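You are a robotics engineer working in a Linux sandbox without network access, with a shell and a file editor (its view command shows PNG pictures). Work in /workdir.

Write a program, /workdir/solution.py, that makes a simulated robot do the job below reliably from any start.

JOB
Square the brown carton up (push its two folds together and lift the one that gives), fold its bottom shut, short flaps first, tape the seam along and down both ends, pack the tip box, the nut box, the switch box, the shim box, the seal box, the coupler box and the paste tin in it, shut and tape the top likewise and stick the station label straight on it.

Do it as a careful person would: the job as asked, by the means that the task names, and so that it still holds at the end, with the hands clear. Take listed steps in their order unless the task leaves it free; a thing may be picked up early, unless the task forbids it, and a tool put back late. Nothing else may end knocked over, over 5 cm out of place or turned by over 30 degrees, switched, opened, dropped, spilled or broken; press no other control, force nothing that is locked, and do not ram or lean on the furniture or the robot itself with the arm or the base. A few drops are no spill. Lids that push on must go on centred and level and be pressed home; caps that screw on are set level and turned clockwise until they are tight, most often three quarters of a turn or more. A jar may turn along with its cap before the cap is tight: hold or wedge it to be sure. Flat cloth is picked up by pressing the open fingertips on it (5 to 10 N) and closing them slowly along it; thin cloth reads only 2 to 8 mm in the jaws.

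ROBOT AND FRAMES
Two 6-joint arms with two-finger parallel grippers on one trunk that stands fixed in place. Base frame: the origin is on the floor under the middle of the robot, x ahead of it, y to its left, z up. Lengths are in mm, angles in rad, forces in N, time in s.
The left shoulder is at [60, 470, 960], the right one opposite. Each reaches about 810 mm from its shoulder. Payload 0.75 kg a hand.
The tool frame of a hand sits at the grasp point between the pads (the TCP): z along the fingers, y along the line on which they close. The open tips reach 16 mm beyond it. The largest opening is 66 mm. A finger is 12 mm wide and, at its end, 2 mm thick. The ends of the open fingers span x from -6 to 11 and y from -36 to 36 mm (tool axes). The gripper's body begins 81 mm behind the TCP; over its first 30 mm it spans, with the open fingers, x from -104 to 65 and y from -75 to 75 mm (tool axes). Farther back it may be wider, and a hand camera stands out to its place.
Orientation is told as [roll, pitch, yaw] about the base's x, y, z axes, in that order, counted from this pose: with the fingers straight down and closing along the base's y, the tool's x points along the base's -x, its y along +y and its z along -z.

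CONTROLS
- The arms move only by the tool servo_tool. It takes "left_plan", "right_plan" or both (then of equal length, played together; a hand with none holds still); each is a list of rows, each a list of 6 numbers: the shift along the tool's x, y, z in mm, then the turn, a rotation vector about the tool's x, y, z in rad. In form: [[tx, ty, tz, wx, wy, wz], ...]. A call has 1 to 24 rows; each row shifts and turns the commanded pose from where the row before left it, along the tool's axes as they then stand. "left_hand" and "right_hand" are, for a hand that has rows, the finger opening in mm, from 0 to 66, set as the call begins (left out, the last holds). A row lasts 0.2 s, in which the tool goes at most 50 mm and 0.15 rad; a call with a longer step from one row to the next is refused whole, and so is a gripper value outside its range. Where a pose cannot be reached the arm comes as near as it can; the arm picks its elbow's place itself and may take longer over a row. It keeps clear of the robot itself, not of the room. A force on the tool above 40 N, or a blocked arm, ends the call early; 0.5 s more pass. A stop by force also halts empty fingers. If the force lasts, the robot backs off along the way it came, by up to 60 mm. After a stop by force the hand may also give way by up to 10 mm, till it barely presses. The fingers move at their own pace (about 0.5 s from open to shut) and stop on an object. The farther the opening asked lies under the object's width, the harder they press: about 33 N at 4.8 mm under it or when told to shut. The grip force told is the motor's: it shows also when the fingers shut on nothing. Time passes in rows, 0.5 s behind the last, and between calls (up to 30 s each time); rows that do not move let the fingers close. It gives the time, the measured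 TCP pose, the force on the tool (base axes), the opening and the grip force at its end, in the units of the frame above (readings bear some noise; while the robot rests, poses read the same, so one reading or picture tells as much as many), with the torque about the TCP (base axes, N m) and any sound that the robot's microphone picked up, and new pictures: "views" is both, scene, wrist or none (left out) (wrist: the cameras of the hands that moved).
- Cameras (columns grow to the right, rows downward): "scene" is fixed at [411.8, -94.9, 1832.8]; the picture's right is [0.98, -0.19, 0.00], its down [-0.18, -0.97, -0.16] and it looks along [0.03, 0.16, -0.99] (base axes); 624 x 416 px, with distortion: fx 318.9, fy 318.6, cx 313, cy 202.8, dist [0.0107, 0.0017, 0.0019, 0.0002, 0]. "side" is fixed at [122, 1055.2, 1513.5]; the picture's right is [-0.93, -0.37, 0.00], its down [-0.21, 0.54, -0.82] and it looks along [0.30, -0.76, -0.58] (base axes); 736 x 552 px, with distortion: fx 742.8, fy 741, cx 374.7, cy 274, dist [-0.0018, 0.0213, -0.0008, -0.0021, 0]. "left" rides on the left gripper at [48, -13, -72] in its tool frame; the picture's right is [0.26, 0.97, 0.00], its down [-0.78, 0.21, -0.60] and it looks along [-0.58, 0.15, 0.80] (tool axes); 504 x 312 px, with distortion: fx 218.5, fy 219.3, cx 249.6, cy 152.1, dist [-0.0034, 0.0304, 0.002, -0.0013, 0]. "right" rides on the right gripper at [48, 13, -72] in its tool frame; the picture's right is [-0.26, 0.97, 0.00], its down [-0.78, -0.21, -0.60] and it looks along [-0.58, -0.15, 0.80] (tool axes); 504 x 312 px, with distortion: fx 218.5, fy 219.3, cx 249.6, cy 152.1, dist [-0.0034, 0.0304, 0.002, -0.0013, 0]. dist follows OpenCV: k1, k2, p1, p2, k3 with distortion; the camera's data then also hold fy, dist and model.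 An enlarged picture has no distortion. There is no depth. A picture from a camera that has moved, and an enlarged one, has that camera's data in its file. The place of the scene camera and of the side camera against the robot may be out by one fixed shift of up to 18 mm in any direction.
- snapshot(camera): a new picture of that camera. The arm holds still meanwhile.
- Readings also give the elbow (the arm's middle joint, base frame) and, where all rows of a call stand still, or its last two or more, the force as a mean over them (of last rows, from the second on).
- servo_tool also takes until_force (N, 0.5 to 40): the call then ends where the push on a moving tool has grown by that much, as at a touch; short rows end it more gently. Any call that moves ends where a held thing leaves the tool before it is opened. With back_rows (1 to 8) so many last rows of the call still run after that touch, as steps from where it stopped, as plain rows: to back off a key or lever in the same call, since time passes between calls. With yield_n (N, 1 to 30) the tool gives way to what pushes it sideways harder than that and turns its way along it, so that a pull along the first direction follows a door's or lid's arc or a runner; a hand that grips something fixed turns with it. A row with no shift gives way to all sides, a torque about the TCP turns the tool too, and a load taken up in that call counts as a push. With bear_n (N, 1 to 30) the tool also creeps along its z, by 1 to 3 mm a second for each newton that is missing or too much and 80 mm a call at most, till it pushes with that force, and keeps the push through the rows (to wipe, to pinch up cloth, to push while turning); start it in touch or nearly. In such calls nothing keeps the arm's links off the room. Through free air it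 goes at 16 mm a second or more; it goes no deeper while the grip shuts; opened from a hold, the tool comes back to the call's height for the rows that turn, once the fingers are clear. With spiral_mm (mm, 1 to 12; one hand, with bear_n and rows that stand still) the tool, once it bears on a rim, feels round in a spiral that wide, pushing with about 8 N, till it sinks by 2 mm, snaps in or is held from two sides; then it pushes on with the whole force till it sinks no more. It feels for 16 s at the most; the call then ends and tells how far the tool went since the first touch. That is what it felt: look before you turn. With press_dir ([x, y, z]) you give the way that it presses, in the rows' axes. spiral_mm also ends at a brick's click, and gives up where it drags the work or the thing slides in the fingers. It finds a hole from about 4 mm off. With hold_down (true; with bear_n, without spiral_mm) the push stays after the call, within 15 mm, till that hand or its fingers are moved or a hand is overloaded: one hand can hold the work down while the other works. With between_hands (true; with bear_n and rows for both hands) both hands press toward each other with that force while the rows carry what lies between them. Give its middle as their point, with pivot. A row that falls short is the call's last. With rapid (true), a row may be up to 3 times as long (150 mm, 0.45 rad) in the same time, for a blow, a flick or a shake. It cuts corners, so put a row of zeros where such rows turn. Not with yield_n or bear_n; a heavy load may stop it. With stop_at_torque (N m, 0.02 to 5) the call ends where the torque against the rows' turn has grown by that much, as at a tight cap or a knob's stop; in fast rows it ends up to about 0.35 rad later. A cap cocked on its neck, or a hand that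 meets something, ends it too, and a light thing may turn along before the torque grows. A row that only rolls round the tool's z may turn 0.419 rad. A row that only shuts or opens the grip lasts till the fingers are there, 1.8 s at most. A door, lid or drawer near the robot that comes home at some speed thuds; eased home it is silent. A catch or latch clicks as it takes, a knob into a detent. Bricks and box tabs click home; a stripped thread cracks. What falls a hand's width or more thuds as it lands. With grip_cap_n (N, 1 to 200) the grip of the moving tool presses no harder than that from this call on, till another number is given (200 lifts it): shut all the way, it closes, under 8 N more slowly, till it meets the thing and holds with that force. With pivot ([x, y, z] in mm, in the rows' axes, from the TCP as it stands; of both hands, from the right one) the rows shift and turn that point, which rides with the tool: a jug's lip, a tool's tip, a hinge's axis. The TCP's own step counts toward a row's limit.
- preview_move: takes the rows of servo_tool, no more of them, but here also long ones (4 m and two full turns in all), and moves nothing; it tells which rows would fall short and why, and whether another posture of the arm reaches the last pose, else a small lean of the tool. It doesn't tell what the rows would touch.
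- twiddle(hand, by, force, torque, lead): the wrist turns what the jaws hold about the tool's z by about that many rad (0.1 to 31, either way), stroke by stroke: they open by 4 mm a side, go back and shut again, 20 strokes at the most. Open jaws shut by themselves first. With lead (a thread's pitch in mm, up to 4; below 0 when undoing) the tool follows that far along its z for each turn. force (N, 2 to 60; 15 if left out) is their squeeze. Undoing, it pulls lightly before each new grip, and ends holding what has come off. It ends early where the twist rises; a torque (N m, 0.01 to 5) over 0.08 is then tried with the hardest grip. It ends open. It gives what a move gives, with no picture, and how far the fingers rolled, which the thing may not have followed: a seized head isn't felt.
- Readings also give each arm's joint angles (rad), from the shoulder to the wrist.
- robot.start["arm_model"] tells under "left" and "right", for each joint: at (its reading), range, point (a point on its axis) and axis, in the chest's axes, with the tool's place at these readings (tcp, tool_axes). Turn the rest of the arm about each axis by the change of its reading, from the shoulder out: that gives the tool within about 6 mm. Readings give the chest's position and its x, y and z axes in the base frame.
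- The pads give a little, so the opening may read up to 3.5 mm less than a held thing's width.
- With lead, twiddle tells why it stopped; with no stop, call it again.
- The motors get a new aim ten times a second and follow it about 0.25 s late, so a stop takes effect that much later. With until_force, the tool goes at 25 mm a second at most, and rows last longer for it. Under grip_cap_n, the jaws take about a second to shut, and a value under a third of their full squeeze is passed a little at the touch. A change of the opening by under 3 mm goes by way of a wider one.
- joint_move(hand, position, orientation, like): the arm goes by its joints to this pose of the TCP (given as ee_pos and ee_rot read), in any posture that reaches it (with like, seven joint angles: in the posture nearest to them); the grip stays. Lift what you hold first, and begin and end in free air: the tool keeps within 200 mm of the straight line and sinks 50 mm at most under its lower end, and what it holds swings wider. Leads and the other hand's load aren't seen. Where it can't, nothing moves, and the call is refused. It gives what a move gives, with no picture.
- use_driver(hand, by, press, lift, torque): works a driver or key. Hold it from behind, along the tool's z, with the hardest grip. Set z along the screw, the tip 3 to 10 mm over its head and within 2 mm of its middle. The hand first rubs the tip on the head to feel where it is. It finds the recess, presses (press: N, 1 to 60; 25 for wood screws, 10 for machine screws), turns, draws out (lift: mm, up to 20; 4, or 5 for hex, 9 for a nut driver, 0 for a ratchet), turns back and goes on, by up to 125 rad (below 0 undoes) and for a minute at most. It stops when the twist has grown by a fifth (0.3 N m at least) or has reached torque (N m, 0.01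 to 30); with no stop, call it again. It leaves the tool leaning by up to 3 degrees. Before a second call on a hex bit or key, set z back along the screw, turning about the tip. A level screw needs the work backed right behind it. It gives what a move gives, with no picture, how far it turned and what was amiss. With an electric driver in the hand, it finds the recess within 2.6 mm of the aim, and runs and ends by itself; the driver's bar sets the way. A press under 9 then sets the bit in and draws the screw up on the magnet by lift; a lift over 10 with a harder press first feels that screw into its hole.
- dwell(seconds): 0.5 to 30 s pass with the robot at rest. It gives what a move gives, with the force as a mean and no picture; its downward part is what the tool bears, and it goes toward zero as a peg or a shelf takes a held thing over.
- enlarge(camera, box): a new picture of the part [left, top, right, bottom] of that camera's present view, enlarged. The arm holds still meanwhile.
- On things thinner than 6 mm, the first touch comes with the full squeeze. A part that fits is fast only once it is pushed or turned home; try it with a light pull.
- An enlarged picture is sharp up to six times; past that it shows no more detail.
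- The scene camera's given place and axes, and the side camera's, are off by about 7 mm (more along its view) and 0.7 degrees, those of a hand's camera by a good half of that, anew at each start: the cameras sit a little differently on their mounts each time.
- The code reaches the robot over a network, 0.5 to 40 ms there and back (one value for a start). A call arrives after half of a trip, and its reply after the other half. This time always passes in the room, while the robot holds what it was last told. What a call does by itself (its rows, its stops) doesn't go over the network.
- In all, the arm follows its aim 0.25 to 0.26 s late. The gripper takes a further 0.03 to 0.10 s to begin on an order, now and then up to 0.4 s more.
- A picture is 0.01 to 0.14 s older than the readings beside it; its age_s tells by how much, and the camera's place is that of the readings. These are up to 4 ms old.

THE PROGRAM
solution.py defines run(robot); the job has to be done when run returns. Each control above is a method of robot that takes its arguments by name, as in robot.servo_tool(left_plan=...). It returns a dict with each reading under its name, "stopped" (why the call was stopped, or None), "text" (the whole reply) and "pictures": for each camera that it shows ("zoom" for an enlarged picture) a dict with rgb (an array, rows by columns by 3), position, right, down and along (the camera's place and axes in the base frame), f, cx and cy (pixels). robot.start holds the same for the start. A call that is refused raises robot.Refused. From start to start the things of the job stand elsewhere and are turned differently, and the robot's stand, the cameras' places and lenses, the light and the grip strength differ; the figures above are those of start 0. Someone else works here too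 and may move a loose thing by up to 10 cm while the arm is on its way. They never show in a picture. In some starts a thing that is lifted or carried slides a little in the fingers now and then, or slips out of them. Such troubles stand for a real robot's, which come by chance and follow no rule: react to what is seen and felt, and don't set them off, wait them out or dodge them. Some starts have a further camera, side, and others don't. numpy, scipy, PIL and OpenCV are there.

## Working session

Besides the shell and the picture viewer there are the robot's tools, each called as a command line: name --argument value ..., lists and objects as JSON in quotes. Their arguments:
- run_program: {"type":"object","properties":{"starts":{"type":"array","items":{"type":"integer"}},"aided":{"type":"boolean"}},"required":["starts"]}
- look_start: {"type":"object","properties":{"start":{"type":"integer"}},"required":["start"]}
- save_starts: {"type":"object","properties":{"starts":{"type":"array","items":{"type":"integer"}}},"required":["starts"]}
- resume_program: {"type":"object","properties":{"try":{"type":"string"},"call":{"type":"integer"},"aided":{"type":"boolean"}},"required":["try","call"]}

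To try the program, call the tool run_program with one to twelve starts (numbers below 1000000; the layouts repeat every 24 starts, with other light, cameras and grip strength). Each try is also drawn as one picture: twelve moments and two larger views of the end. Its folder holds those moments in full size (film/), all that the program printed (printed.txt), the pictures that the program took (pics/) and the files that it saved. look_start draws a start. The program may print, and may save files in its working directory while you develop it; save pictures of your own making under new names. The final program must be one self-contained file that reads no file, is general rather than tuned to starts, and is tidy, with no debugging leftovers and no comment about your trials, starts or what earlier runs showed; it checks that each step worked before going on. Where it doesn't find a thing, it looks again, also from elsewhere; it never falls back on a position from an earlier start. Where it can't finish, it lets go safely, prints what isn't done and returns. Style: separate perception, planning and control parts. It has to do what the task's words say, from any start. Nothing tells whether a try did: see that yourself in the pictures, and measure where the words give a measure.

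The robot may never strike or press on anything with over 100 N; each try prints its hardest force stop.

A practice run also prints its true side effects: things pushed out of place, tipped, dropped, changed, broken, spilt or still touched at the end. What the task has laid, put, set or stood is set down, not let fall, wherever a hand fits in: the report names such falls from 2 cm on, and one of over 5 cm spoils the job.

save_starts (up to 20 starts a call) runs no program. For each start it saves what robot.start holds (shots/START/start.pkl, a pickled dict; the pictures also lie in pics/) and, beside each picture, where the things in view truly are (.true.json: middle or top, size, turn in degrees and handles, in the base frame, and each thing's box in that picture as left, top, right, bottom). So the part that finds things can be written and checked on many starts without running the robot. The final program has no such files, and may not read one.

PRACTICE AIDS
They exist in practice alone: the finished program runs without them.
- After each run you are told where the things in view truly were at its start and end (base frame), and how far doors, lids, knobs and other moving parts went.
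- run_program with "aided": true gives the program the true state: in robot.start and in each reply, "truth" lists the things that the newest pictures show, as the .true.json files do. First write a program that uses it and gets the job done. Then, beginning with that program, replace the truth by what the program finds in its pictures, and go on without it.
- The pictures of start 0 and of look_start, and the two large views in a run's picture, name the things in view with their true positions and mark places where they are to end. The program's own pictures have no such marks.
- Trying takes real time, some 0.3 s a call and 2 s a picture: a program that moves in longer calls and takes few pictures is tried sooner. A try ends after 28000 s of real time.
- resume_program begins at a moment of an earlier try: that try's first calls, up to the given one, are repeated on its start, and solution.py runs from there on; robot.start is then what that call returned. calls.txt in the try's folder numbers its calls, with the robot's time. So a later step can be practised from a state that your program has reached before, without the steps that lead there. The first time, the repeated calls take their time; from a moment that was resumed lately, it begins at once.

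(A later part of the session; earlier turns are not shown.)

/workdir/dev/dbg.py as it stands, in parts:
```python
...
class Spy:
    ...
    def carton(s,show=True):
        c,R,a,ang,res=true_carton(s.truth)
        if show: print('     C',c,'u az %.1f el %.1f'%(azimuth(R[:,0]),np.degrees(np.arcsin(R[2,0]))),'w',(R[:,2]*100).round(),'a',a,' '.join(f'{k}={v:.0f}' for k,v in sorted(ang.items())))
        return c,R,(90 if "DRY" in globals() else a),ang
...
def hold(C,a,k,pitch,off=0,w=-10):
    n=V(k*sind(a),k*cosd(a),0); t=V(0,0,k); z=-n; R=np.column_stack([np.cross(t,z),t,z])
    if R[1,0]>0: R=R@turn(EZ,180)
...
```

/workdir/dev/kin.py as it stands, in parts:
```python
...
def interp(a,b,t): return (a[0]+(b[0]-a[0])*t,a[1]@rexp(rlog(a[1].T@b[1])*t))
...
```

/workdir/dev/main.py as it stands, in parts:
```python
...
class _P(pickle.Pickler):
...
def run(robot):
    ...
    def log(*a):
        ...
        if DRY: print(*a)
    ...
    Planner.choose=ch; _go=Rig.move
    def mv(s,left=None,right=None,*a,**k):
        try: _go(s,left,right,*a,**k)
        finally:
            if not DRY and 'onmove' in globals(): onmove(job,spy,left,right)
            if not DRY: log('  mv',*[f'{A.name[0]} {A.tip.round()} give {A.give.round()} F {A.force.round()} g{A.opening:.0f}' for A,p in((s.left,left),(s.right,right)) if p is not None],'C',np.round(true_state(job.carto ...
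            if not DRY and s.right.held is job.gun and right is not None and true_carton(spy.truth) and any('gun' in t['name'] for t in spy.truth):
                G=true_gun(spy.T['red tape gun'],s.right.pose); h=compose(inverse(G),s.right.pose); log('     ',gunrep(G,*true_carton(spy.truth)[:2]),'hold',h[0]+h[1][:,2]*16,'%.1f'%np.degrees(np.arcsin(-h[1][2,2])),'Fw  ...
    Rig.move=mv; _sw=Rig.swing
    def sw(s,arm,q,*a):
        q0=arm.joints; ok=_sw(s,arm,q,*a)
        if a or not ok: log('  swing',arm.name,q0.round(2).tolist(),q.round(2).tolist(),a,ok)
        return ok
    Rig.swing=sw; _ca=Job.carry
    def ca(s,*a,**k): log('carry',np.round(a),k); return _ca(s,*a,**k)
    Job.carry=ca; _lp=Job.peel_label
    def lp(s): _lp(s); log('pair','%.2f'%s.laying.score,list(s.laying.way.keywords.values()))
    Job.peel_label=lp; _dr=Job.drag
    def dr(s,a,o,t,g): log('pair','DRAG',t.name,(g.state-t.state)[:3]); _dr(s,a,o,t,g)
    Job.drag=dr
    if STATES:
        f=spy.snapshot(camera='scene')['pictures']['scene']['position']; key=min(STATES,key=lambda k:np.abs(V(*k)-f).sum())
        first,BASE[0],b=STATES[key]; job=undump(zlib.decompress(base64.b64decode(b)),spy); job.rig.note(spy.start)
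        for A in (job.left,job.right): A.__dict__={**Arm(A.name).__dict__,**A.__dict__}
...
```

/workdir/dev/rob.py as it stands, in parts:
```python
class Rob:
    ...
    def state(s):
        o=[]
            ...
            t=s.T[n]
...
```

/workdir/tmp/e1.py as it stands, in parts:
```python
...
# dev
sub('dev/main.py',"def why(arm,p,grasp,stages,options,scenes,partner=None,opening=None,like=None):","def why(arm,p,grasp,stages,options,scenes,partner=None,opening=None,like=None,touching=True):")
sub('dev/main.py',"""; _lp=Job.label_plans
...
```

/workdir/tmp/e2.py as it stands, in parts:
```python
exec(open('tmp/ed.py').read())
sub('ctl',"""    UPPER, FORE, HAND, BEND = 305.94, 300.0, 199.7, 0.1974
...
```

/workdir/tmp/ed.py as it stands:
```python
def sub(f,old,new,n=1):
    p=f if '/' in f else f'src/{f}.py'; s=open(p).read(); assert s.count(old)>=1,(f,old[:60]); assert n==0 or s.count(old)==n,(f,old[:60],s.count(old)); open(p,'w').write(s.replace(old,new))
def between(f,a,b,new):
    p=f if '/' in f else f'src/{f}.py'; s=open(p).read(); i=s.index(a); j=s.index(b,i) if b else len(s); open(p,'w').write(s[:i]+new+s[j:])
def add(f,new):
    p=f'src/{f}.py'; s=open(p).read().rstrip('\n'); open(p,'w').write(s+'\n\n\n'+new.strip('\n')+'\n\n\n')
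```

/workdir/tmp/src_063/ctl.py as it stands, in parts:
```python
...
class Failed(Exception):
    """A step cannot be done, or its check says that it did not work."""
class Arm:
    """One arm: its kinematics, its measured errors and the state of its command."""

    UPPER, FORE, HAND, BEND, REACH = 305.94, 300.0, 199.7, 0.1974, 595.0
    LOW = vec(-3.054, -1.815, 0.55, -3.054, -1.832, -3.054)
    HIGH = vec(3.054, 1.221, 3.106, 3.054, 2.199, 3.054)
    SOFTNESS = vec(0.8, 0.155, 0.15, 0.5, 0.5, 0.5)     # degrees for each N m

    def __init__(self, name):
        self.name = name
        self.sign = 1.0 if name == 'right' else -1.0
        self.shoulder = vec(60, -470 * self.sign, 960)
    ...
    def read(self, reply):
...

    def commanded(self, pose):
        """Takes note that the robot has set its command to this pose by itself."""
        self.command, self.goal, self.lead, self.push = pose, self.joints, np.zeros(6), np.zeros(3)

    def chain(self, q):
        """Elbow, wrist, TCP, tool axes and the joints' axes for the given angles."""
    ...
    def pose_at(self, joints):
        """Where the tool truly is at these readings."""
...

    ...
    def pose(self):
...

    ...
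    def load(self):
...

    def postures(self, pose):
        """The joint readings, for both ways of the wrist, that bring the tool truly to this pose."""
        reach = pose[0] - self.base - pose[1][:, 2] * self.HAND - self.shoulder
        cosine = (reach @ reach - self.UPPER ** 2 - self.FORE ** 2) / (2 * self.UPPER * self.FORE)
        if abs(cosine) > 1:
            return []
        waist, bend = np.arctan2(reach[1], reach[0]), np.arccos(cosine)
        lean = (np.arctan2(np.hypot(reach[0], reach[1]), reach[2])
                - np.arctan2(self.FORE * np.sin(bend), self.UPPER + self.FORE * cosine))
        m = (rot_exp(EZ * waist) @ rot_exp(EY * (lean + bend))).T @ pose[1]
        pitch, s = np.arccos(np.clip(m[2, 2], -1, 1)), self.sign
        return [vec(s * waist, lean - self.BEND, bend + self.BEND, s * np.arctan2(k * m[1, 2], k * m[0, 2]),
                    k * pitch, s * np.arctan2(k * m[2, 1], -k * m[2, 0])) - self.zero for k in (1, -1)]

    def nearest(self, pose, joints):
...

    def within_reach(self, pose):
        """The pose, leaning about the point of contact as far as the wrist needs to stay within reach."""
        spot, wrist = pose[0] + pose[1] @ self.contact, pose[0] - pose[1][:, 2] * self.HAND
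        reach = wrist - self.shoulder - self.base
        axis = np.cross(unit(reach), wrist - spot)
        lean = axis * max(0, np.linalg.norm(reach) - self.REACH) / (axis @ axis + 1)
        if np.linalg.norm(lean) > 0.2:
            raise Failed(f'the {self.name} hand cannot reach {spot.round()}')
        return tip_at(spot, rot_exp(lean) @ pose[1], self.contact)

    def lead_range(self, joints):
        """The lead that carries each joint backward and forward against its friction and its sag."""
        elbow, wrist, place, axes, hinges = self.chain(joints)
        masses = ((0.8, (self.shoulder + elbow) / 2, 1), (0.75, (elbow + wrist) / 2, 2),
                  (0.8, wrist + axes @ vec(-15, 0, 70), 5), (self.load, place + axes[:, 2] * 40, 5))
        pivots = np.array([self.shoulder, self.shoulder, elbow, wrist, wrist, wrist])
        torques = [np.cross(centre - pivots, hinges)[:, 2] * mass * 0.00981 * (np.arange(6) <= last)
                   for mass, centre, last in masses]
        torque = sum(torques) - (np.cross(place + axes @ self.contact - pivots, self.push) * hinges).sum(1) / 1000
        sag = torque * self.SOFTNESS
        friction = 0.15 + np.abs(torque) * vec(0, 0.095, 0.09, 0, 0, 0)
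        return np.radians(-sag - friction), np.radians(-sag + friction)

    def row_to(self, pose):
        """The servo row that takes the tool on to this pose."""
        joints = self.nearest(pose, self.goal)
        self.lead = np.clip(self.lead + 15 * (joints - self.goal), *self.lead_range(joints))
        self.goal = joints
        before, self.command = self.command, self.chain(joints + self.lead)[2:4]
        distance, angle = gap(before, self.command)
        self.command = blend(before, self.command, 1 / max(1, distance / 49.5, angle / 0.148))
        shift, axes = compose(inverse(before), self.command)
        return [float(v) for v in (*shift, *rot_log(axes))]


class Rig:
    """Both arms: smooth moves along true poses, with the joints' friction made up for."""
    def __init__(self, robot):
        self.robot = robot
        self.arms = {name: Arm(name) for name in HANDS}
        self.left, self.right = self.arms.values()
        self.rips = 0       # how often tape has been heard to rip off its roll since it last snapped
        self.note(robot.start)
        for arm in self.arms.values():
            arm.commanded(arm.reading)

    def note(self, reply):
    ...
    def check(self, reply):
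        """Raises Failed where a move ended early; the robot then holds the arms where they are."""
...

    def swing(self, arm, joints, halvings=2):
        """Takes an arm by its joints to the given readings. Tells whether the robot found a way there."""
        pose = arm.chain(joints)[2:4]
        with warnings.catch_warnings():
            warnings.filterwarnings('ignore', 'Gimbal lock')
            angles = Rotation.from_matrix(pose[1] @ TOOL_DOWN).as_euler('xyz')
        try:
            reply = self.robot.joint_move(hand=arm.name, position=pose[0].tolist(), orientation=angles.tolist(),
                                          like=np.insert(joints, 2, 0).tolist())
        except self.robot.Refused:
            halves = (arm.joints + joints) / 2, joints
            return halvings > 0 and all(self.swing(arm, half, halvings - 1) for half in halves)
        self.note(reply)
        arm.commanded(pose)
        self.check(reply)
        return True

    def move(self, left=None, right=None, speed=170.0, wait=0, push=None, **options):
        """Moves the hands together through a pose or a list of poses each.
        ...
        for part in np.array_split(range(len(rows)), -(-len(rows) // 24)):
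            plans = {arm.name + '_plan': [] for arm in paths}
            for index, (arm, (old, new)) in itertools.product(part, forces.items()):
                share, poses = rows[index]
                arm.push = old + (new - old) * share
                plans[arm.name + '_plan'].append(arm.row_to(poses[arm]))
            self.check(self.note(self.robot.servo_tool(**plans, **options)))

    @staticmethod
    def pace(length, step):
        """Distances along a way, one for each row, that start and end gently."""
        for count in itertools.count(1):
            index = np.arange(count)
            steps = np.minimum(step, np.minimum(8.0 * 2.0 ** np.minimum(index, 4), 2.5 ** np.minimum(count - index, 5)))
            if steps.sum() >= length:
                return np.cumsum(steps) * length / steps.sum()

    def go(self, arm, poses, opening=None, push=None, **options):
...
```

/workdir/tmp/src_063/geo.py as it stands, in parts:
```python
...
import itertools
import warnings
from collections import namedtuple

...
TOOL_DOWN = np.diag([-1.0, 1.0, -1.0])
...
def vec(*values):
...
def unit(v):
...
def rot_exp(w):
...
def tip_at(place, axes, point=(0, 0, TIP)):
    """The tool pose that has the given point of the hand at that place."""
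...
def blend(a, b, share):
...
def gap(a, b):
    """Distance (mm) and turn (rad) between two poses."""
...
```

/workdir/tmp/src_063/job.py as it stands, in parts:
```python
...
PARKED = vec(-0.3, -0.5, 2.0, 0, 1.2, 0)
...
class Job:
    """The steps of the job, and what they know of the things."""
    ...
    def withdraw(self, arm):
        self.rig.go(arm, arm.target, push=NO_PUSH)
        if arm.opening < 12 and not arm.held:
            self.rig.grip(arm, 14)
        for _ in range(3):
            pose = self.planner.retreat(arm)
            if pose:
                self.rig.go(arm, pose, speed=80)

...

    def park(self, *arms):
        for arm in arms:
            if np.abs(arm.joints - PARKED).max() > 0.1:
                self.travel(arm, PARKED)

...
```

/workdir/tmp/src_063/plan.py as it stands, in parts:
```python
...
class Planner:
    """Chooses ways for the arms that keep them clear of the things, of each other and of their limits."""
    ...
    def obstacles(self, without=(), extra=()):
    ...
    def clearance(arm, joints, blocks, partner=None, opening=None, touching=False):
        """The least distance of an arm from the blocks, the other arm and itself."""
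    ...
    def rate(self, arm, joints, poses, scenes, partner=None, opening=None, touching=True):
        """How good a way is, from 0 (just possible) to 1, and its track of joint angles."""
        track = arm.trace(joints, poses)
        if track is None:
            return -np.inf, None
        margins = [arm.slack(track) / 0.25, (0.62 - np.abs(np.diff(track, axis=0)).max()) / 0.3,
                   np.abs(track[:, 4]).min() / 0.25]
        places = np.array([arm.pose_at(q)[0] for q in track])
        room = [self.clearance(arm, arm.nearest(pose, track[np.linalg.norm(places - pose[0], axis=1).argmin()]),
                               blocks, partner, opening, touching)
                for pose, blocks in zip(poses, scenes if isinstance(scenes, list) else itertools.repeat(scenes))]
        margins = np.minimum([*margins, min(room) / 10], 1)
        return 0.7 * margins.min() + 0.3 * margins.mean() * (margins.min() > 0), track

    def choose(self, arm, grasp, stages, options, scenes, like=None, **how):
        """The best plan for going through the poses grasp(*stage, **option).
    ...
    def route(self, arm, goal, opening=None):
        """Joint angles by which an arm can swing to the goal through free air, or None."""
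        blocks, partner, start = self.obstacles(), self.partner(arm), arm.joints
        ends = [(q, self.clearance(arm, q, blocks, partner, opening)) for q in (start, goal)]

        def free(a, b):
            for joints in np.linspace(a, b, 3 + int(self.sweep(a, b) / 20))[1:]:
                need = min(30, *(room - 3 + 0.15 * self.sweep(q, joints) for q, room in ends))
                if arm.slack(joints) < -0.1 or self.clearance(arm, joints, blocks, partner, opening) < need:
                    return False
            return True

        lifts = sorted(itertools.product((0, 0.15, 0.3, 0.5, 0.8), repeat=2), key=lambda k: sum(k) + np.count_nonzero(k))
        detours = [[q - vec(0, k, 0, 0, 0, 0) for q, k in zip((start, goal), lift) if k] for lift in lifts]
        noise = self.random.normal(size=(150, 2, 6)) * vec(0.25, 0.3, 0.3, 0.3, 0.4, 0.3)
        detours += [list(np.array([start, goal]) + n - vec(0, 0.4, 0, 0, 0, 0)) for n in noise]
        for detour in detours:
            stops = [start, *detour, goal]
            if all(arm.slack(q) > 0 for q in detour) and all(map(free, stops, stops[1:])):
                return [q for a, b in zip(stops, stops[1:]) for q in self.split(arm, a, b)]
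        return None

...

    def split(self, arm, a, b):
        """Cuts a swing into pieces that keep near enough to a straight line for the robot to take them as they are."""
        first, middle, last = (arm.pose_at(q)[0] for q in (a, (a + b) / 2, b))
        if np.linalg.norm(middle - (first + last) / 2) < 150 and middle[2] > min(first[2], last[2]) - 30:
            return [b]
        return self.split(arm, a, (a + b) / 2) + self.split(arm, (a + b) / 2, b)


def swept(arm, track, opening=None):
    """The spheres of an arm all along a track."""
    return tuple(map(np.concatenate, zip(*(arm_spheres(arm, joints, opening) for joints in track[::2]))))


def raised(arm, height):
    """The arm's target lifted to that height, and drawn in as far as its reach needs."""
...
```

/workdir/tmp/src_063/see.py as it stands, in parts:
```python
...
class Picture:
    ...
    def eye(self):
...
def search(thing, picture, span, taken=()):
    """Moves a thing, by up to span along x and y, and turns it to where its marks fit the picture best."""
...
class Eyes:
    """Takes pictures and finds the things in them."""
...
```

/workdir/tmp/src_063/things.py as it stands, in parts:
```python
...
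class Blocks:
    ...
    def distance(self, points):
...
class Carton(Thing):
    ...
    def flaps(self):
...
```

```bash
cd /workdir && grep -n -i -m3 "refus" runs/063_start50/calls.txt | cut -c1-400; sed -n 634,638p runs/063_start50/calls.txt | cut -c1-300; cat dry; cat dev/drypatch.py; ls dev | tr '\n' ' '
```

```text
634 1044.2 s joint_move
635 1045.4 s servo_tool
636 1046.2 s servo_tool
637 1046.2 s enlarge
638 1049.0 s servo_tool
#!/usr/bin/env python3
# kinematic dry run of solution.py with perfect perception: dry start [v]
import sys,pickle,json,numpy as np,os,io,builtins,warnings
warnings.simplefilter('ignore')
G={'DRY':True,'__name__':'sol'}; exec(compile(open('solution.py').read(),'solution.py','exec'),G); globals().update({k:G[k] for k in('Arm','Rotation','TOOL_DOWN','rot_exp')})
arg=sys.argv[1]; LAY=pickle.load(open('tmp/layouts.pkl','rb'))[min(int(arg),12)]
st=pickle.load(open(f'shots/{arg}/start.pkl','rb')); os.chdir('tmp')
class Fake:
    class Refused(Exception): pass
    def __init__(s):
        s.start=st; s.A={h:Arm(h) for h in('left','right')}; s.t=0; s.seen=set()
        for a in s.A.values(): a.read(st)
    def attach(s,job,G):
        s.job=job; G['Eyes'].calibrate=lambda *a:True; G['table_edge']=lambda p:LAY['edge']
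        if os.path.exists('../dev/drypatch.py'): exec(open('../dev/drypatch.py').read(),G)
    def locate(s,t):
        if t.name not in s.seen: t.state[:3]=LAY[t.name][:3]; s.seen.add(t.name)
        return True
    def rep(s):
        r=dict(st,text='',stopped=None,t=s.t,heard='rip')
        for h,a in s.A.items():
            p,R=a.chain(a.joints)[2:4]; r.update({h+'_joint angles':np.insert(a.joints,2,0),h+'_ee_pos':p,h+'_ee_rot':Rotation.from_matrix(R@TOOL_DOWN).as_euler('xyz'),h+'_grip_width':a.opening})
        return r
    def joint_move(s,hand,like,**k): q=np.delete(like,2); s.t+=1+np.abs(q-s.A[hand].joints).max(); s.A[hand].joints=q; return s.rep()
    def servo_tool(s,**k):
        for h,a in s.A.items():
            a.opening=k.get(h+'_hand',a.opening); p,R=a.chain(a.joints)[2:4]
            for row in k.get(h+'_plan',[]):
                p,R=p+R@row[:3],R@rot_exp(row[3:]); q=a.nearest((p,R),a.joints)
                if q is None or a.slack(q)<-0.06: raise Exception(f'limit {h} {p} {q}')
                if np.abs(q-a.joints).max()>0.6: print('FAST JOINT',h,p,q-a.joints)
                a.joints=q; n=len(k[h+'_plan'])
        s.t+=0.5+0.2*n; return s.rep()
    def dwell(s,**k): return s.rep()
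    def snapshot(s,**k): return s.rep()
    def enlarge(s,**k): return dict(text='',pictures={'zoom':st['pictures'][k['camera']]})
ST=[0]; f=Fake(); G['print']=lambda *a,**k:(None if 'file' in k else print(*a) if len(sys.argv)>2 or a[0][:2] in('OK','FA') else print(*a,end='; ') if a[0] in('pair',) or a[0]=='carry' and ST[0] in(4,19) else (float(a[2])<0.4 and not (a[3] and a[3][0] in('stop_fold','fork_fold','pinch_label','lay_label')) and (a[3] or ST[0] not in(1,24)) and print(ST[0],a[1][0]+a[2],a[3] and a[3][0],end='; ')) if a[0]=='plan' else ST.__setitem__(0,a[1]) if a[0]=='STEP' else None); print(arg,end=': '); G['run'](f)
_g=Rig.grip
def _grip(s,arm,opening,**k):
    _g(s,arm,opening,**k)
    if opening==0:
        import inspect; L=inspect.currentframe().f_back.f_locals
        s.robot.r.A[arm.name].opening=arm.opening=L['good'].size[1]-1 if 'good' in L else 22 if 'gun' in L else 3
Rig.grip=_grip
Rig.bear=lambda *a:None
Job.listening=lambda *a:contextlib.nullcontext(0)
dbg.py drypatch.py e1.py e10.py e11.py e12.py e13.py e14.py e15.py e16.py e17.py e18.py e19.py e2.py e20.py e21.py e22.py e23.py e24.py e25.py e26.py e27.py e28.py e29.py e3.py e30.py e4.py e5.py e6.py e7.py e8.py e9.py h1.py h2.py h3.py kin.py lib0.py main.py off.py rob.py truth.py 
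```

```bash
cd /workdir && python3 - <<'E'
import re,glob,numpy as np
np.set_printoptions(precision=0,suppress=True,linewidth=200)
# carton state at each step boundary versus commanded
rows={}
H=[]
for d in sorted(glob.glob('runs/06[23]_*')):
    cmd=None; st=None; step=None; last=None
    for l in open(d+'/dev.txt'):
        m=re.search(r'STEP (\d+)',l)
        if m:
            if st is not None and step is not None:
                ref=cmd if cmd is not None else last
                if ref is not None: rows.setdefault(step,[]).append(np.r_[st[:3]-ref[:3],st[3],st[5:]])
            last=st; cmd=None; step=int(m[1])
        m=re.search(r'\] carry \[(.*?)\]',l)
        if m: cmd=np.array(m[1].split(),float)
        m=re.search(r'see carton True \S+ \d+ \[(.*?)\]',l)
        if m: st=np.array(m[1].split(),float)
        m=re.search(r'\] hold (\w+) \S+ \d+ \[(.*?)\]',l)
        if m: H.append(np.array(m[2].split(),float))
for k,v in rows.items():
    v=np.array(v)
    if k in(1,2,3,4,5,9,10,17,18,19,20): print(k,len(v),'min',v.min(0),'mean',v.mean(0),'max',v.max(0))
H=np.array(H); print(H.min(0),H.mean(0),H.max(0))
E
grep -h "swing" runs/06[23]_*/dev.txt | grep -v "^\[6[3-5]. 10[4-6]" | cut -c1-150 | head -20
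```

```text
1 24 min [-19.  27.  -8.  89.   0.   0.   0.   0.] mean [ 2. 45. -1. 93.  0.  0.  0.  0.] max [48. 58.  1. 96.  0.  0.  0.  0.]
2 24 min [ 1. -2. -1. 89.  0.  0.  0.  0.] mean [ 4.  0.  0. 91.  0.  0.  0.  0.] max [ 8.  2.  2. 93.  0.  0.  0.  0.]
3 24 min [ 1. -3. -0. 89.  0. 70.  0. 74.] mean [ 3.  0.  0. 91.  0. 74.  0. 75.] max [ 5.  2.  1. 93.  0. 82.  0. 78.]
4 24 min [-4. -9. -2. 90.  0. 63.  0. 72.] mean [-2. -1. -0. 92.  0. 72.  0. 76.] max [ 2.  3.  1. 93.  0. 86.  0. 80.]
5 24 min [-2. -1.  1. 89. 37. 90. 90. 90.] mean [ 4.  2.  3. 91. 86. 90. 90. 90.] max [ 9.  5.  5. 92. 90. 90. 90. 90.]
9 21 min [ 0. -5.  1. 89. 90. 90. 90. 90.] mean [ 5. -2.  5. 92. 90. 90. 90. 90.] max [12.  3.  7. 93. 90. 90. 90. 90.]
10 21 min [-6. -1. -2. 87.  0.  0.  0.  0.] mean [ 1.  1. -1. 89.  0.  0.  0.  0.] max [13.  4.  0. 91.  0.  0.  0.  0.]
17 21 min [-2. -2. -0. 87.  0.  0.  0.  0.] mean [-0. -0.  0. 89.  0.  0.  0.  0.] max [ 0.  1.  2. 91.  0.  0.  0.  0.]
18 21 min [-2. -1. -2. 86.  0. 72.  0. 72.] mean [ 1.  0.  0. 88.  0. 75.  0. 76.] max [ 5.  2.  1. 91.  0. 79.  0. 81.]
19 21 min [ -4. -10.  -9.  86.   0.  69.   0.  72.] mean [ 3.  4. -6. 89.  0. 75.  0. 76.] max [ 8. 11. -4. 92.  0. 79.  0. 81.]
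20 21 min [-2. -1.  0. 88. 90. 90. 90. 90.] mean [ 2.  2.  1. 88. 90. 90. 90. 90.] max [ 4.  6.  3. 90. 90. 90. 90. 90.]
[-188.   34.   -6.   29.] [-180.   34.   -1.   34.] [-174.   34.    3.   40.]
[312 512s]   swing left [0.43, -0.28, 2.43, -2.72, -0.64, -1.43] [0.55, -0.1, 2.13, -2.16, -0.13, -1.2] (1,) True
[313 513s]   swing left [0.55, -0.1, 2.15, -2.13, -0.13, -1.24] [0.61, -0.01, 1.99, -1.87, 0.12, -1.11] (0,) True
[314 514s]   swing left [0.6, -0.0, 2.01, -1.9, 0.12, -1.09] [0.67, 0.08, 1.83, -1.61, 0.38, -0.98] (0,) True
[314 514s]   swing left [0.55, -0.1, 2.15, -2.13, -0.13, -1.24] [0.67, 0.08, 1.83, -1.61, 0.38, -0.98] (1,) True
[503 794s]   swing left [1.64, 0.0, 2.05, 2.35, -1.08, -1.33] [1.39, -0.02, 2.28, 1.51, -1.15, -0.66] (1,) True
[504 796s]   swing left [1.4, -0.0, 2.28, 1.52, -1.14, -0.67] [1.14, -0.04, 2.51, 0.66, -1.23, 0.0] (1,) True
[117 156s]   swing right [0.75, 0.29, 1.46, 0.23, 1.08, 0.34] [0.64, 0.25, 1.71, 0.04, 0.04, -0.57] (1,) True
[118 157s]   swing right [0.64, 0.28, 1.71, 0.07, 0.05, -0.6] [0.53, 0.2, 1.96, -0.15, -1.01, -1.48] (1,) True
[114 156s]   swing right [0.78, 0.19, 1.63, 0.29, 1.12, 0.03] [0.64, 0.19, 1.83, -0.05, 0.02, -0.75] (1,) True
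[115 157s]   swing right [0.64, 0.19, 1.83, -0.04, 0.02, -0.76] [0.5, 0.19, 2.03, -0.39, -1.08, -1.53] (1,) True
[318 512s]   swing left [0.4, -0.35, 2.52, -2.71, -0.6, -1.39] [0.53, -0.16, 2.2, -2.16, -0.09, -1.17] (1,) True
[319 513s]   swing left [0.53, -0.15, 2.22, -2.2, -0.1, -1.13] [0.59, -0.06, 2.05, -1.9, 0.16, -1.04] (0,) True
[320 514s]   swing left [0.59, -0.05, 2.07, -1.89, 0.16, -1.05] [0.66, 0.04, 1.88, -1.6, 0.43, -0.95] (0,) True
[320 514s]   swing left [0.53, -0.15, 2.22, -2.2, -0.1, -1.13] [0.66, 0.04, 1.88, -1.6, 0.43, -0.95] (1,) True
[615 981s]   swing right [-0.15, -0.19, 2.57, -1.14, -0.34, 2.37] [-0.06, -0.12, 2.38, -0.9, -0.08, 2.02] (0,) True
[616 982s]   swing right [-0.06, -0.12, 2.4, -0.93, -0.08, 2.05] [0.03, -0.05, 2.19, -0.67, 0.18, 1.68] (0,) True
[616 982s]   swing right [-0.15, -0.19, 2.57, -1.14, -0.34, 2.37] [0.03, -0.05, 2.19, -0.67, 0.18, 1.68] (1,) True
[617 983s]   swing right [0.03, -0.04, 2.2, -0.67, 0.18, 1.68] [0.22, 0.09, 1.8, -0.19, 0.71, 0.98] (1,) True
[240 386s]   swing right [0.35, 0.34, 1.28, 0.02, 1.6, -2.5] [0.38, 0.41, 1.61, -1.08, 0.96, -1.67] (1,) True
[241 388s]   swing right [0.38, 0.43, 1.62, -1.06, 0.96, -1.68] [0.41, 0.49, 1.94, -2.17, 0.32, -0.83] (1,) True
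```

```bash
cd /workdir && cat > dev/e31.py <<'E'
def run(robot):
    rig=Rig(robot); R=rig.right
    rig.move(raised(rig.left,1100),raised(R,1100)); rig.swing(rig.left,PARKED); rig.swing(R,PARKED)
    jm=robot.joint_move
    def go(q):
        q=np.array(q); pose=R.chain(q)[2:4]; q0=R.joints
        try:
            r=jm(hand='right',position=pose[0].tolist(),orientation=Rotation.from_matrix(pose[1]@TOOL_DOWN).as_euler('xyz').tolist(),like=np.insert(q,2,0).tolist()); rig.note(r); print('ok',q,R.joints.round(2).tolist())
        except robot.Refused as e:
            P=np.array([R.chain(x)[2] for x in np.linspace(q0,q,7)]); print('REF',q,e,P.round().tolist())
    a=[-0.15, -0.32, 2.57, -1.14, -0.34, 2.38]
    for b in ([0.21, -0.09, 2.23, -1.08, 0.17, 1.08],[0.56, 0.15, 1.89, -1.03, 0.68, -0.21],[1.28, 0.62, 1.2, -0.92, 1.7, -2.81],[-0.15, -0.6, 2.57, -1.14, -0.34, 2.38]):
        go(a); go(b)
    go([0.75, 0.29, 1.46, 0.23, 1.08, 0.34]); go([0.53, 0.2, 1.96, -0.15, -1.01, -1.48])
E
./mk e31.py
```

```text
(no output)
```

run_program --starts '[50]' --aided true

```text
start 50: the program ran to its end; ended at 30 s after 13 calls; force stops 0; side effects: none; picture: runs/064_start50/film.png
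truly, at the start (base frame, mm): brown carton middle [379.0, 104.0, 742.0], turned -77.0 degrees; tip box middle [273.0, 320.0, 756.0], turned -83.0 degrees; brown carton inside top [336.0, 94.0, 828.0], turned -77.0 degrees; nut box middle [281.0, 405.0, 758.0], turned -92.0 degrees; switch box middle [383.0, 299.0, 754.0], turned -83.0 degrees; shim box middle [359.0, 402.0, 751.0], turned -85.0 degrees; seal box middle [475.0, 345.0, 755.0], turned -87.0 degrees; coupler box middle [474.0, 448.0, 755.0], turned -100.0 degrees; paste tin middle [553.0, 299.0, 757.0], turned -118.0 degrees; station label middle [495.0, -450.0, 815.0], turned -77.0 degrees; brown carton front bottom flap middle [288.0, 83.0, 742.0], turned to 0.0 degrees (shut 90.0, open 0.0); brown carton left bottom flap middle [284.0, 118.0, 749.0], turned to 0.0 degrees (shut 90.0, open 0.0); brown carton back bottom flap middle [325.0, -82.0, 752.0], turned to 0.0 degrees (shut 90.0, open 0.0); brown carton left wall middle [372.0, 138.0, 749.0], turned to 2.0 degrees (shut 90.0, open 0.0); brown carton back wall middle [416.0, -62.0, 752.0], turned to 178.0 degrees (shut 90.0, open 0.0); brown carton front top flap middle [471.0, 124.0, 742.0], turned to 0.0 degrees (shut 90.0, open 0.0)
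truly, at the end (base frame, mm): brown carton middle [379.0, 104.0, 742.0], turned -77.0 degrees; tip box middle [273.0, 320.0, 756.0], turned -83.0 degrees; brown carton inside top [336.0, 94.0, 828.0], turned -77.0 degrees; nut box middle [281.0, 405.0, 758.0], turned -92.0 degrees; switch box middle [383.0, 299.0, 754.0], turned -83.0 degrees; shim box middle [359.0, 402.0, 751.0], turned -85.0 degrees; seal box middle [475.0, 345.0, 755.0], turned -87.0 degrees; coupler box middle [474.0, 448.0, 755.0], turned -100.0 degrees; paste tin middle [553.0, 299.0, 757.0], turned -118.0 degrees; station label middle [495.0, -450.0, 815.0], turned -77.0 degrees; brown carton back wall middle [416.0, -62.0, 752.0], turned to 178.0 degrees (shut 90.0, open 0.0); brown carton back bottom flap middle [325.0, -82.0, 752.0], turned to 0.0 degrees (shut 90.0, open 0.0); brown carton back top flap middle [508.0, -41.0, 752.0], turned to 0.0 degrees (shut 90.0, open 0.0); brown carton right top flap middle [512.0, -76.0, 745.0], turned to -0.0 degrees (shut 90.0, open 0.0); red tape gun middle [448.0, -264.0, 769.0], turned 6.0 degrees; brown carton front bottom flap middle [288.0, 83.0, 742.0], turned to 0.0 degrees (shut 90.0, open 0.0)
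truly, parts that move: brown carton front bottom flap turns from 90 (shut) to 0 (open) degrees: 0 at the start, 0 to 0 on the way, 0 at the end; brown carton left bottom flap turns from 90 (shut) to 0 (open) degrees: 0 at the start, 0 to 0 on the way, 0 at the end; brown carton back bottom flap turns from 90 (shut) to 0 (open) degrees: 0 at the start, 0 to 0 on the way, 0 at the end; brown carton left wall turns from 90 (shut) to 0 (open) degrees: 2 at the start, 2 to 2 on the way, 2 at the end; brown carton back wall turns from 90 (shut) to 0 (open) degrees: 178 at the start, 178 to 178 on the way, 178 at the end; brown carton front top flap turns from 90 (shut) to 0 (open) degrees: 0 at the start, 0 to 0 on the way, 0 at the end; brown carton back top flap turns from 90 (shut) to 0 (open) degrees: 0 at the start, 0 to 0 on the way, 0 at the end; brown carton right top flap turns from 90 (shut) to 0 (open) degrees: -0 at the start, -0 to -0 on the way, -0 at the end
ok [-0.1 -0.3  2.6 -1.1 -0.3  2.4] [-0.15, -0.32, 2.57, -1.14, -0.33, 2.38]
ok [ 0.2 -0.1  2.2 -1.1  0.2  1.1] [0.21, -0.09, 2.24, -1.07, 0.17, 1.08]
ok [-0.1 -0.3  2.6 -1.1 -0.3  2.4] [-0.14, -0.3, 2.57, -1.15, -0.33, 2.38]
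ok [ 0.6  0.1  1.9 -1.   0.7 -0.2] [0.56, 0.16, 1.91, -1.03, 0.68, -0.2]
ok [-0.1 -0.3  2.6 -1.1 -0.3  2.4] [-0.14, -0.3, 2.57, -1.13, -0.33, 2.37]
ok [ 1.3  0.6  1.2 -0.9  1.7 -2.8] [1.28, 0.63, 1.21, -0.92, 1.7, -2.8]
ok [-0.1 -0.3  2.6 -1.1 -0.3  2.4] [-0.15, -0.3, 2.57, -1.14, -0.34, 2.38]
ok [-0.1 -0.6  2.6 -1.1 -0.3  2.4] [-0.15, -0.58, 2.57, -1.15, -0.34, 2.38]
ok [0.8 0.3 1.5 0.2 1.1 0.3] [0.75, 0.3, 1.47, 0.22, 1.08, 0.35]
REF [ 0.5  0.2  2.  -0.1 -1.  -1.5] it found no way there; nothing moved [[398.0, -102.0, 983.0], [454.0, -101.0, 988.0], [501.0, -106.0, 1007.0], [534.0, -117.0, 1038.0], [548.0, -132.0, 1076.0], [544.0, -149.0, 1117.0], [521.0, -171.0, 1155.0]]
```

```bash
cd /workdir && cat > dev/e31.py <<'E'
def run(robot):
    rig=Rig(robot); R=rig.right; pl=Planner(rig.arms.values())
    rig.move(raised(rig.left,1100),raised(R,1100)); rig.swing(rig.left,PARKED); rig.swing(R,PARKED)
    rng=np.random.default_rng(1)
    def glide(q):
        q=np.array(q); q0=R.joints; n=2+int(np.abs(q-q0).max()/0.1)
        try: rig.go(R,[R.pose_at(x) for x in np.linspace(q0,q,n)[1:]]); e=''
        except Failed as f: e=str(f)
        R.commanded(R.command)
        print(q0,q,'err %.2f'%np.abs(R.joints-q).max(),e)
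    a=[-0.15, -0.32, 2.57, -1.14, -0.34, 2.38]
    rig.swing(R,np.array(a)); glide([1.28, 0.62, 1.2, -0.92, 1.7, -2.81])
    rig.swing(R,np.array([0.75, 0.29, 1.46, 0.23, 1.08, 0.34])); glide([0.53, 0.2, 1.96, -0.15, -1.01, -1.48])
    for k in range(14):
        while True:
            q=rng.uniform([0,-.3,1.2,-2.5,.3,-2.8],[.8,.2,2.1,2.5,1.3,2.8]); q[4]*=-np.sign(R.joints[4])
            if all(pl.clearance(R,x,pl.obstacles(extra=[(vec(600,0,800),np.eye(3),vec(400,900,60)),(vec(800,0,900),np.eye(3),vec(150,260,160))]))>30 for x in np.linspace(R.joints,q,20)): break
        glide(q)
E
./mk e31.py
```

```text
(no output)
```

run_program --starts '[50]' --aided true

```text
start 50: the program ran to its end; ended at 123 s after 34 calls; force stops 0; side effects: none; picture: runs/065_start50/film.png
truly, at the start (base frame, mm): brown carton middle [379.0, 104.0, 742.0], turned -77.0 degrees; tip box middle [273.0, 320.0, 756.0], turned -83.0 degrees; brown carton inside top [336.0, 94.0, 828.0], turned -77.0 degrees; nut box middle [281.0, 405.0, 758.0], turned -92.0 degrees; switch box middle [383.0, 299.0, 754.0], turned -83.0 degrees; shim box middle [359.0, 402.0, 751.0], turned -85.0 degrees; seal box middle [475.0, 345.0, 755.0], turned -87.0 degrees; coupler box middle [474.0, 448.0, 755.0], turned -100.0 degrees; paste tin middle [553.0, 299.0, 757.0], turned -118.0 degrees; station label middle [495.0, -450.0, 815.0], turned -77.0 degrees; brown carton front bottom flap middle [288.0, 83.0, 742.0], turned to 0.0 degrees (shut 90.0, open 0.0); brown carton left bottom flap middle [284.0, 118.0, 749.0], turned to 0.0 degrees (shut 90.0, open 0.0); brown carton back bottom flap middle [325.0, -82.0, 752.0], turned to 0.0 degrees (shut 90.0, open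 0.0); brown carton left wall middle [372.0, 138.0, 749.0], turned to 2.0 degrees (shut 90.0, open 0.0); brown carton back wall middle [416.0, -62.0, 752.0], turned to 178.0 degrees (shut 90.0, open 0.0); brown carton front top flap middle [471.0, 124.0, 742.0], turned to 0.0 degrees (shut 90.0, open 0.0)
truly, at the end (base frame, mm): brown carton middle [379.0, 104.0, 742.0], turned -77.0 degrees; tip box middle [273.0, 320.0, 756.0], turned -83.0 degrees; brown carton inside top [336.0, 94.0, 828.0], turned -77.0 degrees; nut box middle [281.0, 405.0, 758.0], turned -92.0 degrees; switch box middle [383.0, 299.0, 754.0], turned -83.0 degrees; shim box middle [359.0, 402.0, 751.0], turned -85.0 degrees; seal box middle [475.0, 345.0, 755.0], turned -87.0 degrees; coupler box middle [474.0, 448.0, 755.0], turned -100.0 degrees; paste tin middle [553.0, 299.0, 757.0], turned -118.0 degrees; station label middle [495.0, -450.0, 815.0], turned -77.0 degrees; brown carton back bottom flap middle [325.0, -82.0, 752.0], turned to 0.0 degrees (shut 90.0, open 0.0); brown carton back wall middle [416.0, -62.0, 752.0], turned to 178.0 degrees (shut 90.0, open 0.0); brown carton back top flap middle [508.0, -41.0, 752.0], turned to 0.0 degrees (shut 90.0, open 0.0); brown carton front bottom flap middle [288.0, 83.0, 742.0], turned to 0.0 degrees (shut 90.0, open 0.0); brown carton left bottom flap middle [284.0, 118.0, 749.0], turned to 0.0 degrees (shut 90.0, open 0.0); brown carton right top flap middle [512.0, -76.0, 745.0], turned to -0.0 degrees (shut 90.0, open 0.0)
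truly, parts that move: brown carton front bottom flap turns from 90 (shut) to 0 (open) degrees: 0 at the start, 0 to 0 on the way, 0 at the end; brown carton left bottom flap turns from 90 (shut) to 0 (open) degrees: 0 at the start, 0 to 0 on the way, 0 at the end; brown carton back bottom flap turns from 90 (shut) to 0 (open) degrees: 0 at the start, 0 to 0 on the way, 0 at the end; brown carton left wall turns from 90 (shut) to 0 (open) degrees: 2 at the start, 2 to 2 on the way, 2 at the end; brown carton back wall turns from 90 (shut) to 0 (open) degrees: 178 at the start, 178 to 178 on the way, 178 at the end; brown carton front top flap turns from 90 (shut) to 0 (open) degrees: 0 at the start, 0 to 0 on the way, 0 at the end; brown carton back top flap turns from 90 (shut) to 0 (open) degrees: 0 at the start, 0 to 0 on the way, 0 at the end; brown carton right top flap turns from 90 (shut) to 0 (open) degrees: -0 at the start, -0 to -0 on the way, -0 at the end
[-0.1 -0.3  2.6 -1.2 -0.3  2.4] [ 1.3  0.6  1.2 -0.9  1.7 -2.8] err 0.01 
[0.8 0.3 1.5 0.2 1.1 0.3] [ 0.5  0.2  2.  -0.1 -1.  -1.5] err 0.00 
[ 0.5  0.2  2.  -0.1 -1.  -1.5] [ 0.4  0.2  1.3  2.2  0.6 -0.4] err 0.00 
[ 0.4  0.2  1.3  2.2  0.6 -0.4] [ 0.7 -0.1  1.7 -2.4 -1.1  0.2] err 0.00 
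[ 0.7 -0.1  1.7 -2.4 -1.1  0.2] [ 0.3  0.1  1.5 -0.2  0.4 -0.5] err 0.00 
[ 0.3  0.1  1.5 -0.2  0.4 -0.5] [ 0.2 -0.2  1.9 -1.1 -0.8  2.7] err 0.01 
[ 0.2 -0.2  1.9 -1.1 -0.8  2.7] [ 0.8  0.1  1.7 -1.1  0.5  2.6] err 0.01 
[ 0.8  0.1  1.7 -1.1  0.5  2.6] [ 0.4 -0.2  1.8  1.4 -0.9  2.3] err 0.01 
[ 0.4 -0.2  1.8  1.4 -0.9  2.3] [ 0.  -0.   1.6 -2.2  0.9  2. ] err 0.01 
[ 0.  -0.   1.6 -2.2  0.9  2. ] [ 0.5 -0.2  2.   0.  -0.8  1.4] err 0.00 
[ 0.5 -0.2  2.   0.  -0.8  1.4] [0.1 0.1 1.8 1.4 0.5 1.7] err 0.00 
[0.1 0.1 1.8 1.4 0.5 1.7] [ 0.2 -0.3  2.   1.8 -1.2 -0.2] err 0.01 
[ 0.2 -0.3  2.   1.8 -1.2 -0.2] [ 0.2 -0.3  1.8  1.1  1.1 -1.2] err 0.01 
[ 0.2 -0.3  1.8  1.1  1.1 -1.2] [ 0.2  0.   1.9  2.3 -0.5 -0.1] err 0.00 
[ 0.2  0.   1.9  2.3 -0.5 -0.1] [ 0.7 -0.1  1.7 -2.4  1.   2.3] err 0.01 
[ 0.7 -0.1  1.7 -2.4  1.   2.3] [ 0.7  0.1  1.8 -1.3 -1.1 -1.6] err 0.00
```

```bash
cd /workdir && python3 - <<'E'
exec(open('tmp/ed.py').read())
between('ctl',"    def postures(self, pose):","        waist, bend = np.arctan2",'''    def within_reach(self, pose):
        """The pose, leaning a little about the point of contact where the wrist would be out of reach."""
        spot, wrist = pose[0] + pose[1] @ self.contact, pose[0] - pose[1][:, 2] * self.HAND
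        reach = wrist - self.shoulder - self.base
        if np.linalg.norm(reach) < self.REACH:
            return pose
        axis = np.cross(unit(reach), wrist - spot) + 1e-6
        lean = min((np.linalg.norm(reach) - self.REACH) / np.linalg.norm(axis), 0.2)
        return tip_at(spot, rot_exp(unit(axis) * lean) @ pose[1], self.contact)

    def postures(self, pose):
        """The joint readings, for both ways of the wrist, that bring the tool truly to this pose."""
        pose = self.within_reach(pose)
        reach = pose[0] - self.base - pose[1][:, 2] * self.HAND - self.shoulder
        cosine = (reach @ reach - self.UPPER ** 2 - self.FORE ** 2) / (2 * self.UPPER * self.FORE)
        if abs(cosine) > 1:
            return []
''')
between('ctl',"""    def within_reach(self, pose):
        \"\"\"The pose, leaning about""","    def lead_range","")
sub('ctl',"0.1974, 595.0","0.1974, 592.0")
between('ctl',"    def row_to(self, pose):","        before, self.command",'''    def row_to(self, joints, push):
        """The servo row that takes the arm on to these joint angles, exerting that force."""
        self.push = push
        self.lead = np.clip(self.lead + 15 * (joints - self.goal), *self.lead_range(joints))
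        self.goal = joints
''')
between('ctl',"    def swing(self, arm, joints, halvings=2):","    @staticmethod\n    def pace",'''    def play(self, tracks, **options):
        """Takes the arms together along their tracks, which have joint angles and a force for each row."""
        count = max(map(len, tracks.values()))
        for part in np.array_split(range(count), -(-count // 24)):
            plans = {arm.name + '_plan': [arm.row_to(*track[row]) for row in part] for arm, track in tracks.items()}
            self.check(self.note(self.robot.servo_tool(**plans, **options)))

    def swing(self, arm, stops):
        """Takes an arm through the given postures, turning all its joints evenly from each to the next."""
        track = []
        for start, end in zip([arm.goal, *stops], stops):
            length = 8 * self.lengths([arm.pose_at(joints) for joints in np.linspace(start, end, 9)]).max()
            track += [(start + (end - start) * done / length, arm.push)
                      for done in self.pace(length, 41 - 30 * arm.load)]
        self.play({arm: track})

    def move(self, left=None, right=None, speed=170.0, wait=0, push=None, **options):
        """Moves the hands together, along straight lines, through a pose or a list of poses each.

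        push names the force that a hand is to exert from the end of the first leg on.
        """
        paths = {arm: [arm.target] + (poses if isinstance(poses, list) else [poses])
                 for arm, poses in ((self.left, left), (self.right, right)) if poses is not None}
        more = {arm: (push or {}).get(arm.name, arm.push) - arm.push for arm in paths}
        legs = np.max([self.lengths(path) for path in paths.values()], 0)
        legs[0] = max(legs[0], *(2 * np.linalg.norm(force) for force in more.values()))
        marks = np.interp(self.pace(legs.sum(), speed * 0.2), np.cumsum([0, *legs]), np.arange(len(legs) + 1))
        tracks = {arm: [] for arm in paths}
        for arm, path in paths.items():
            joints = arm.goal
            for mark in [*marks, *[len(legs)] * wait]:
                leg = min(int(mark), len(legs) - 1)
                joints = arm.nearest(blend(path[leg], path[leg + 1], mark - leg), joints)
                if joints is None:
                    raise Failed(f'the {arm.name} hand cannot reach {path[leg + 1][0].round()}')
                tracks[arm].append((joints, arm.push + more[arm] * min(mark, 1)))
        self.play(tracks, **options)

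    @staticmethod
    def lengths(poses):
        """The length of each leg of a way; a turn counts as a distance."""
        return np.array([max(distance, angle * 280, 1e-3) for distance, angle in map(gap, poses, poses[1:])])

''')
sub('ctl','''    def commanded(self, pose):
        """Takes note that the robot has set its command to this pose by itself."""
        self.command, self.goal, self.lead, self.push = pose, self.joints, np.zeros(6), np.zeros(3)''','''    def halted(self):
        """Takes note that the robot holds the arm where it reads."""
        self.command, self.goal, self.lead, self.push = self.reading, self.joints, np.zeros(6), np.zeros(3)''')
sub('ctl',"arm.commanded(arm.reading)","arm.halted()",2)
sub('geo',"import warnings\n","")
between('plan',"\n    def split(self, arm, a, b):","\n\ndef swept","")
sub('plan',"return [q for a, b in zip(stops, stops[1:]) for q in self.split(arm, a, b)]","return stops[1:]")
between('plan',"        places = np.array([arm.pose_at(q)[0] for q in track])","        return 0.7 * margins",'''        places = np.array([arm.pose_at(q)[0] for q in track])
        for pose, blocks in zip(poses, scenes if isinstance(scenes, list) else itertools.repeat(scenes)):
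            joints = arm.nearest(pose, track[np.linalg.norm(places - pose[0], axis=1).argmin()])
            lean = gap(pose, arm.pose_at(joints))[1]
            room = min(room, self.clearance(arm, joints, blocks, partner, opening, touching) / 10,
                       -2 * lean if lean > 0.02 else 1)
        margins = np.minimum([*margins, room], 1)
''')
sub('plan',"        places = np.array([arm.pose_at(q)[0] for q in track])\n","        places, room = np.array([arm.pose_at(q)[0] for q in track]), 1\n")
between('job',"        for _ in range(3):\n            route =","\n    def park",'''        route = self.planner.route(arm, joints) or self.planner.route(arm, joints)
        if not route:
            raise Failed(f'the {arm.name} arm has no free way')
        self.rig.swing(arm, route)
''')
sub('job'," or self.planner.route(arm, joints)\n        if not route","\n        if not route")
between('dev/main.py',"    Rig.move=mv; _sw=Rig.swing","    def ca(",'''    Rig.move=mv; _sw=Rig.swing
    def sw(s,arm,stops):
        try: _sw(s,arm,stops)
        finally:
            e=np.abs(arm.joints-stops[-1]).max()
            if e>0.04: log('pair','SWING off %.2f'%e,arm.name,arm.joints,stops)
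    Rig.swing=sw; _ca=Job.carry
''')
E
cat >> dev/drypatch.py <<'E'
import os
if os.environ.get('SEED'):
    RNG=np.random.default_rng(int(os.environ['SEED'])); _at=Job.attempt; _cy=Job.carry; _mh2=Eyes.measure_hold
    def _attempt(s,*a): _at(s,*a)
    def _carry(s,x,y,yaw,roll=0,force=5):
        _cy(s,x,y,yaw,roll,force)
        lo,hi=((-8,-5,-3),(15,7,3)) if roll else ((-7,-13,-11),(11,14,-2)) if force>10 else ((-7,-12,-4),(5,6,3)) if yaw>100 else ((-3,-8,-1),(15,6,9))
        s.carton.state[:3]+=RNG.uniform(lo,hi); s.carton.state[3]=RNG.uniform(86,94)
    Job.carry=_carry
    def _wrap(name,lo,hi,flaps=None):
        f=getattr(Job,name)
        def g(s):
            f(s); s.carton.state[:3]+=RNG.uniform(lo,hi)
            if flaps: s.carton.flaps[[1,3]]=RNG.uniform(*flaps,2)
        setattr(Job,name,g)
    _wrap('square',(-10,-15,-8),(12,15,4)); _wrap('fold_short_flaps',(-3,-4,-2),(7,4,2),(65,85)); _wrap('fold_long_flaps',(-4,-3,-1),(11,8,6))
    def _hold(s,gun): gun.hold[:]=RNG.uniform((-190,34.5,-7,27),(-173,34.5,4,41)); return True
    Eyes.measure_hold=_hold; _cg=Job.check_gun
    def _check(s): s.gun.state+=RNG.uniform((-5,-8,-2),(12,8,2)); return _cg(s)
    Job.check_gun=_check
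E
./mk; ./dryall 13 3; sed -n 1,20p mvd; python3 -c "
import pickle;L=pickle.load(open('tmp/layouts.pkl','rb'));print(L[3])"
```

```text
3: carry [440. -70. 150.] {'force': 5}; carry [440. -60. 150.] {'force': 16}; pair 0.90 [-20, 90, 0, 1, 42]; OK t=1065 real=27
13: carry [390 -60 150] {'force': 5}; pair SWING off 0.67 right [-0.1 -0.7  2.  -0.4  0.5  0.1] [array([-0.3, -1.3,  2. ,  0. ,  1.2,  0. ]), array([-0.3, -0.5,  2. ,  0. ,  1.2,  0. ])]; FAIL 11 packing the tip box Exception('limit right [ 225.9 -528.7 1280.7] [ 2.9 -1.   2.   2.8  2.8 -0.3]') line ['pack:1964', 'park:1512', 'travel:1507'] call 229
#!/usr/bin/env python3
# mvd run : when things moved
import pickle,sys,numpy as np
L=pickle.load(open(f'runs/{sys.argv[1]}/log.pkl','rb')); P={}
for i,r in enumerate(L):
    for t in r.get('truth',[]):
        n=t['name']
        if 'carton' in n or (len(sys.argv)>2 and not any(k in n for k in sys.argv[2:])): continue
        c=np.array(t['centre'])
        if n in P and np.linalg.norm(c-P[n][1])>3 and P[n][1][2]<780 and (c[1]>180 or 'gun' in n): print(n,P[n][0],'->',i,P[n][1],c,t['yaw'],t['tilt'])
        P[n]=(i,c)
{'carton': array([434.57807698,  32.88052004,  97.65805995,   2.        ,
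        90.        ,   0.        ,   0.        ,   0.        ,
         0.        ,   0.        ]), 'tip box': array([386.1365244 , 307.92301653,  83.20795828]), 'nut box': array([397.76624869, 409.92457025, -93.9818218 ]), 'switch box': array([474.59898589, 322.36175327, -89.5528797 ]), 'shim box': array([486.81541483, 419.50223726, -64.39385908]), 'coupler box': array([582.84210041, 425.71224266, -77.91922223]), 'seal box': array([559.30306923, 327.70555336,  68.57839595]), 'paste tin': array([654.20201617, 222.60242509,   0.6678919 ]), 'tape gun': array([ 744.10082303, -307.69935295,    6.73280433]), 'station label': array([ 405.89310324, -456.6729853 ,  -10.93457004]), 'board': array([769.65021413,  71.46623983,   3.99423394]), 'edge': np.float64(330.0)}
```

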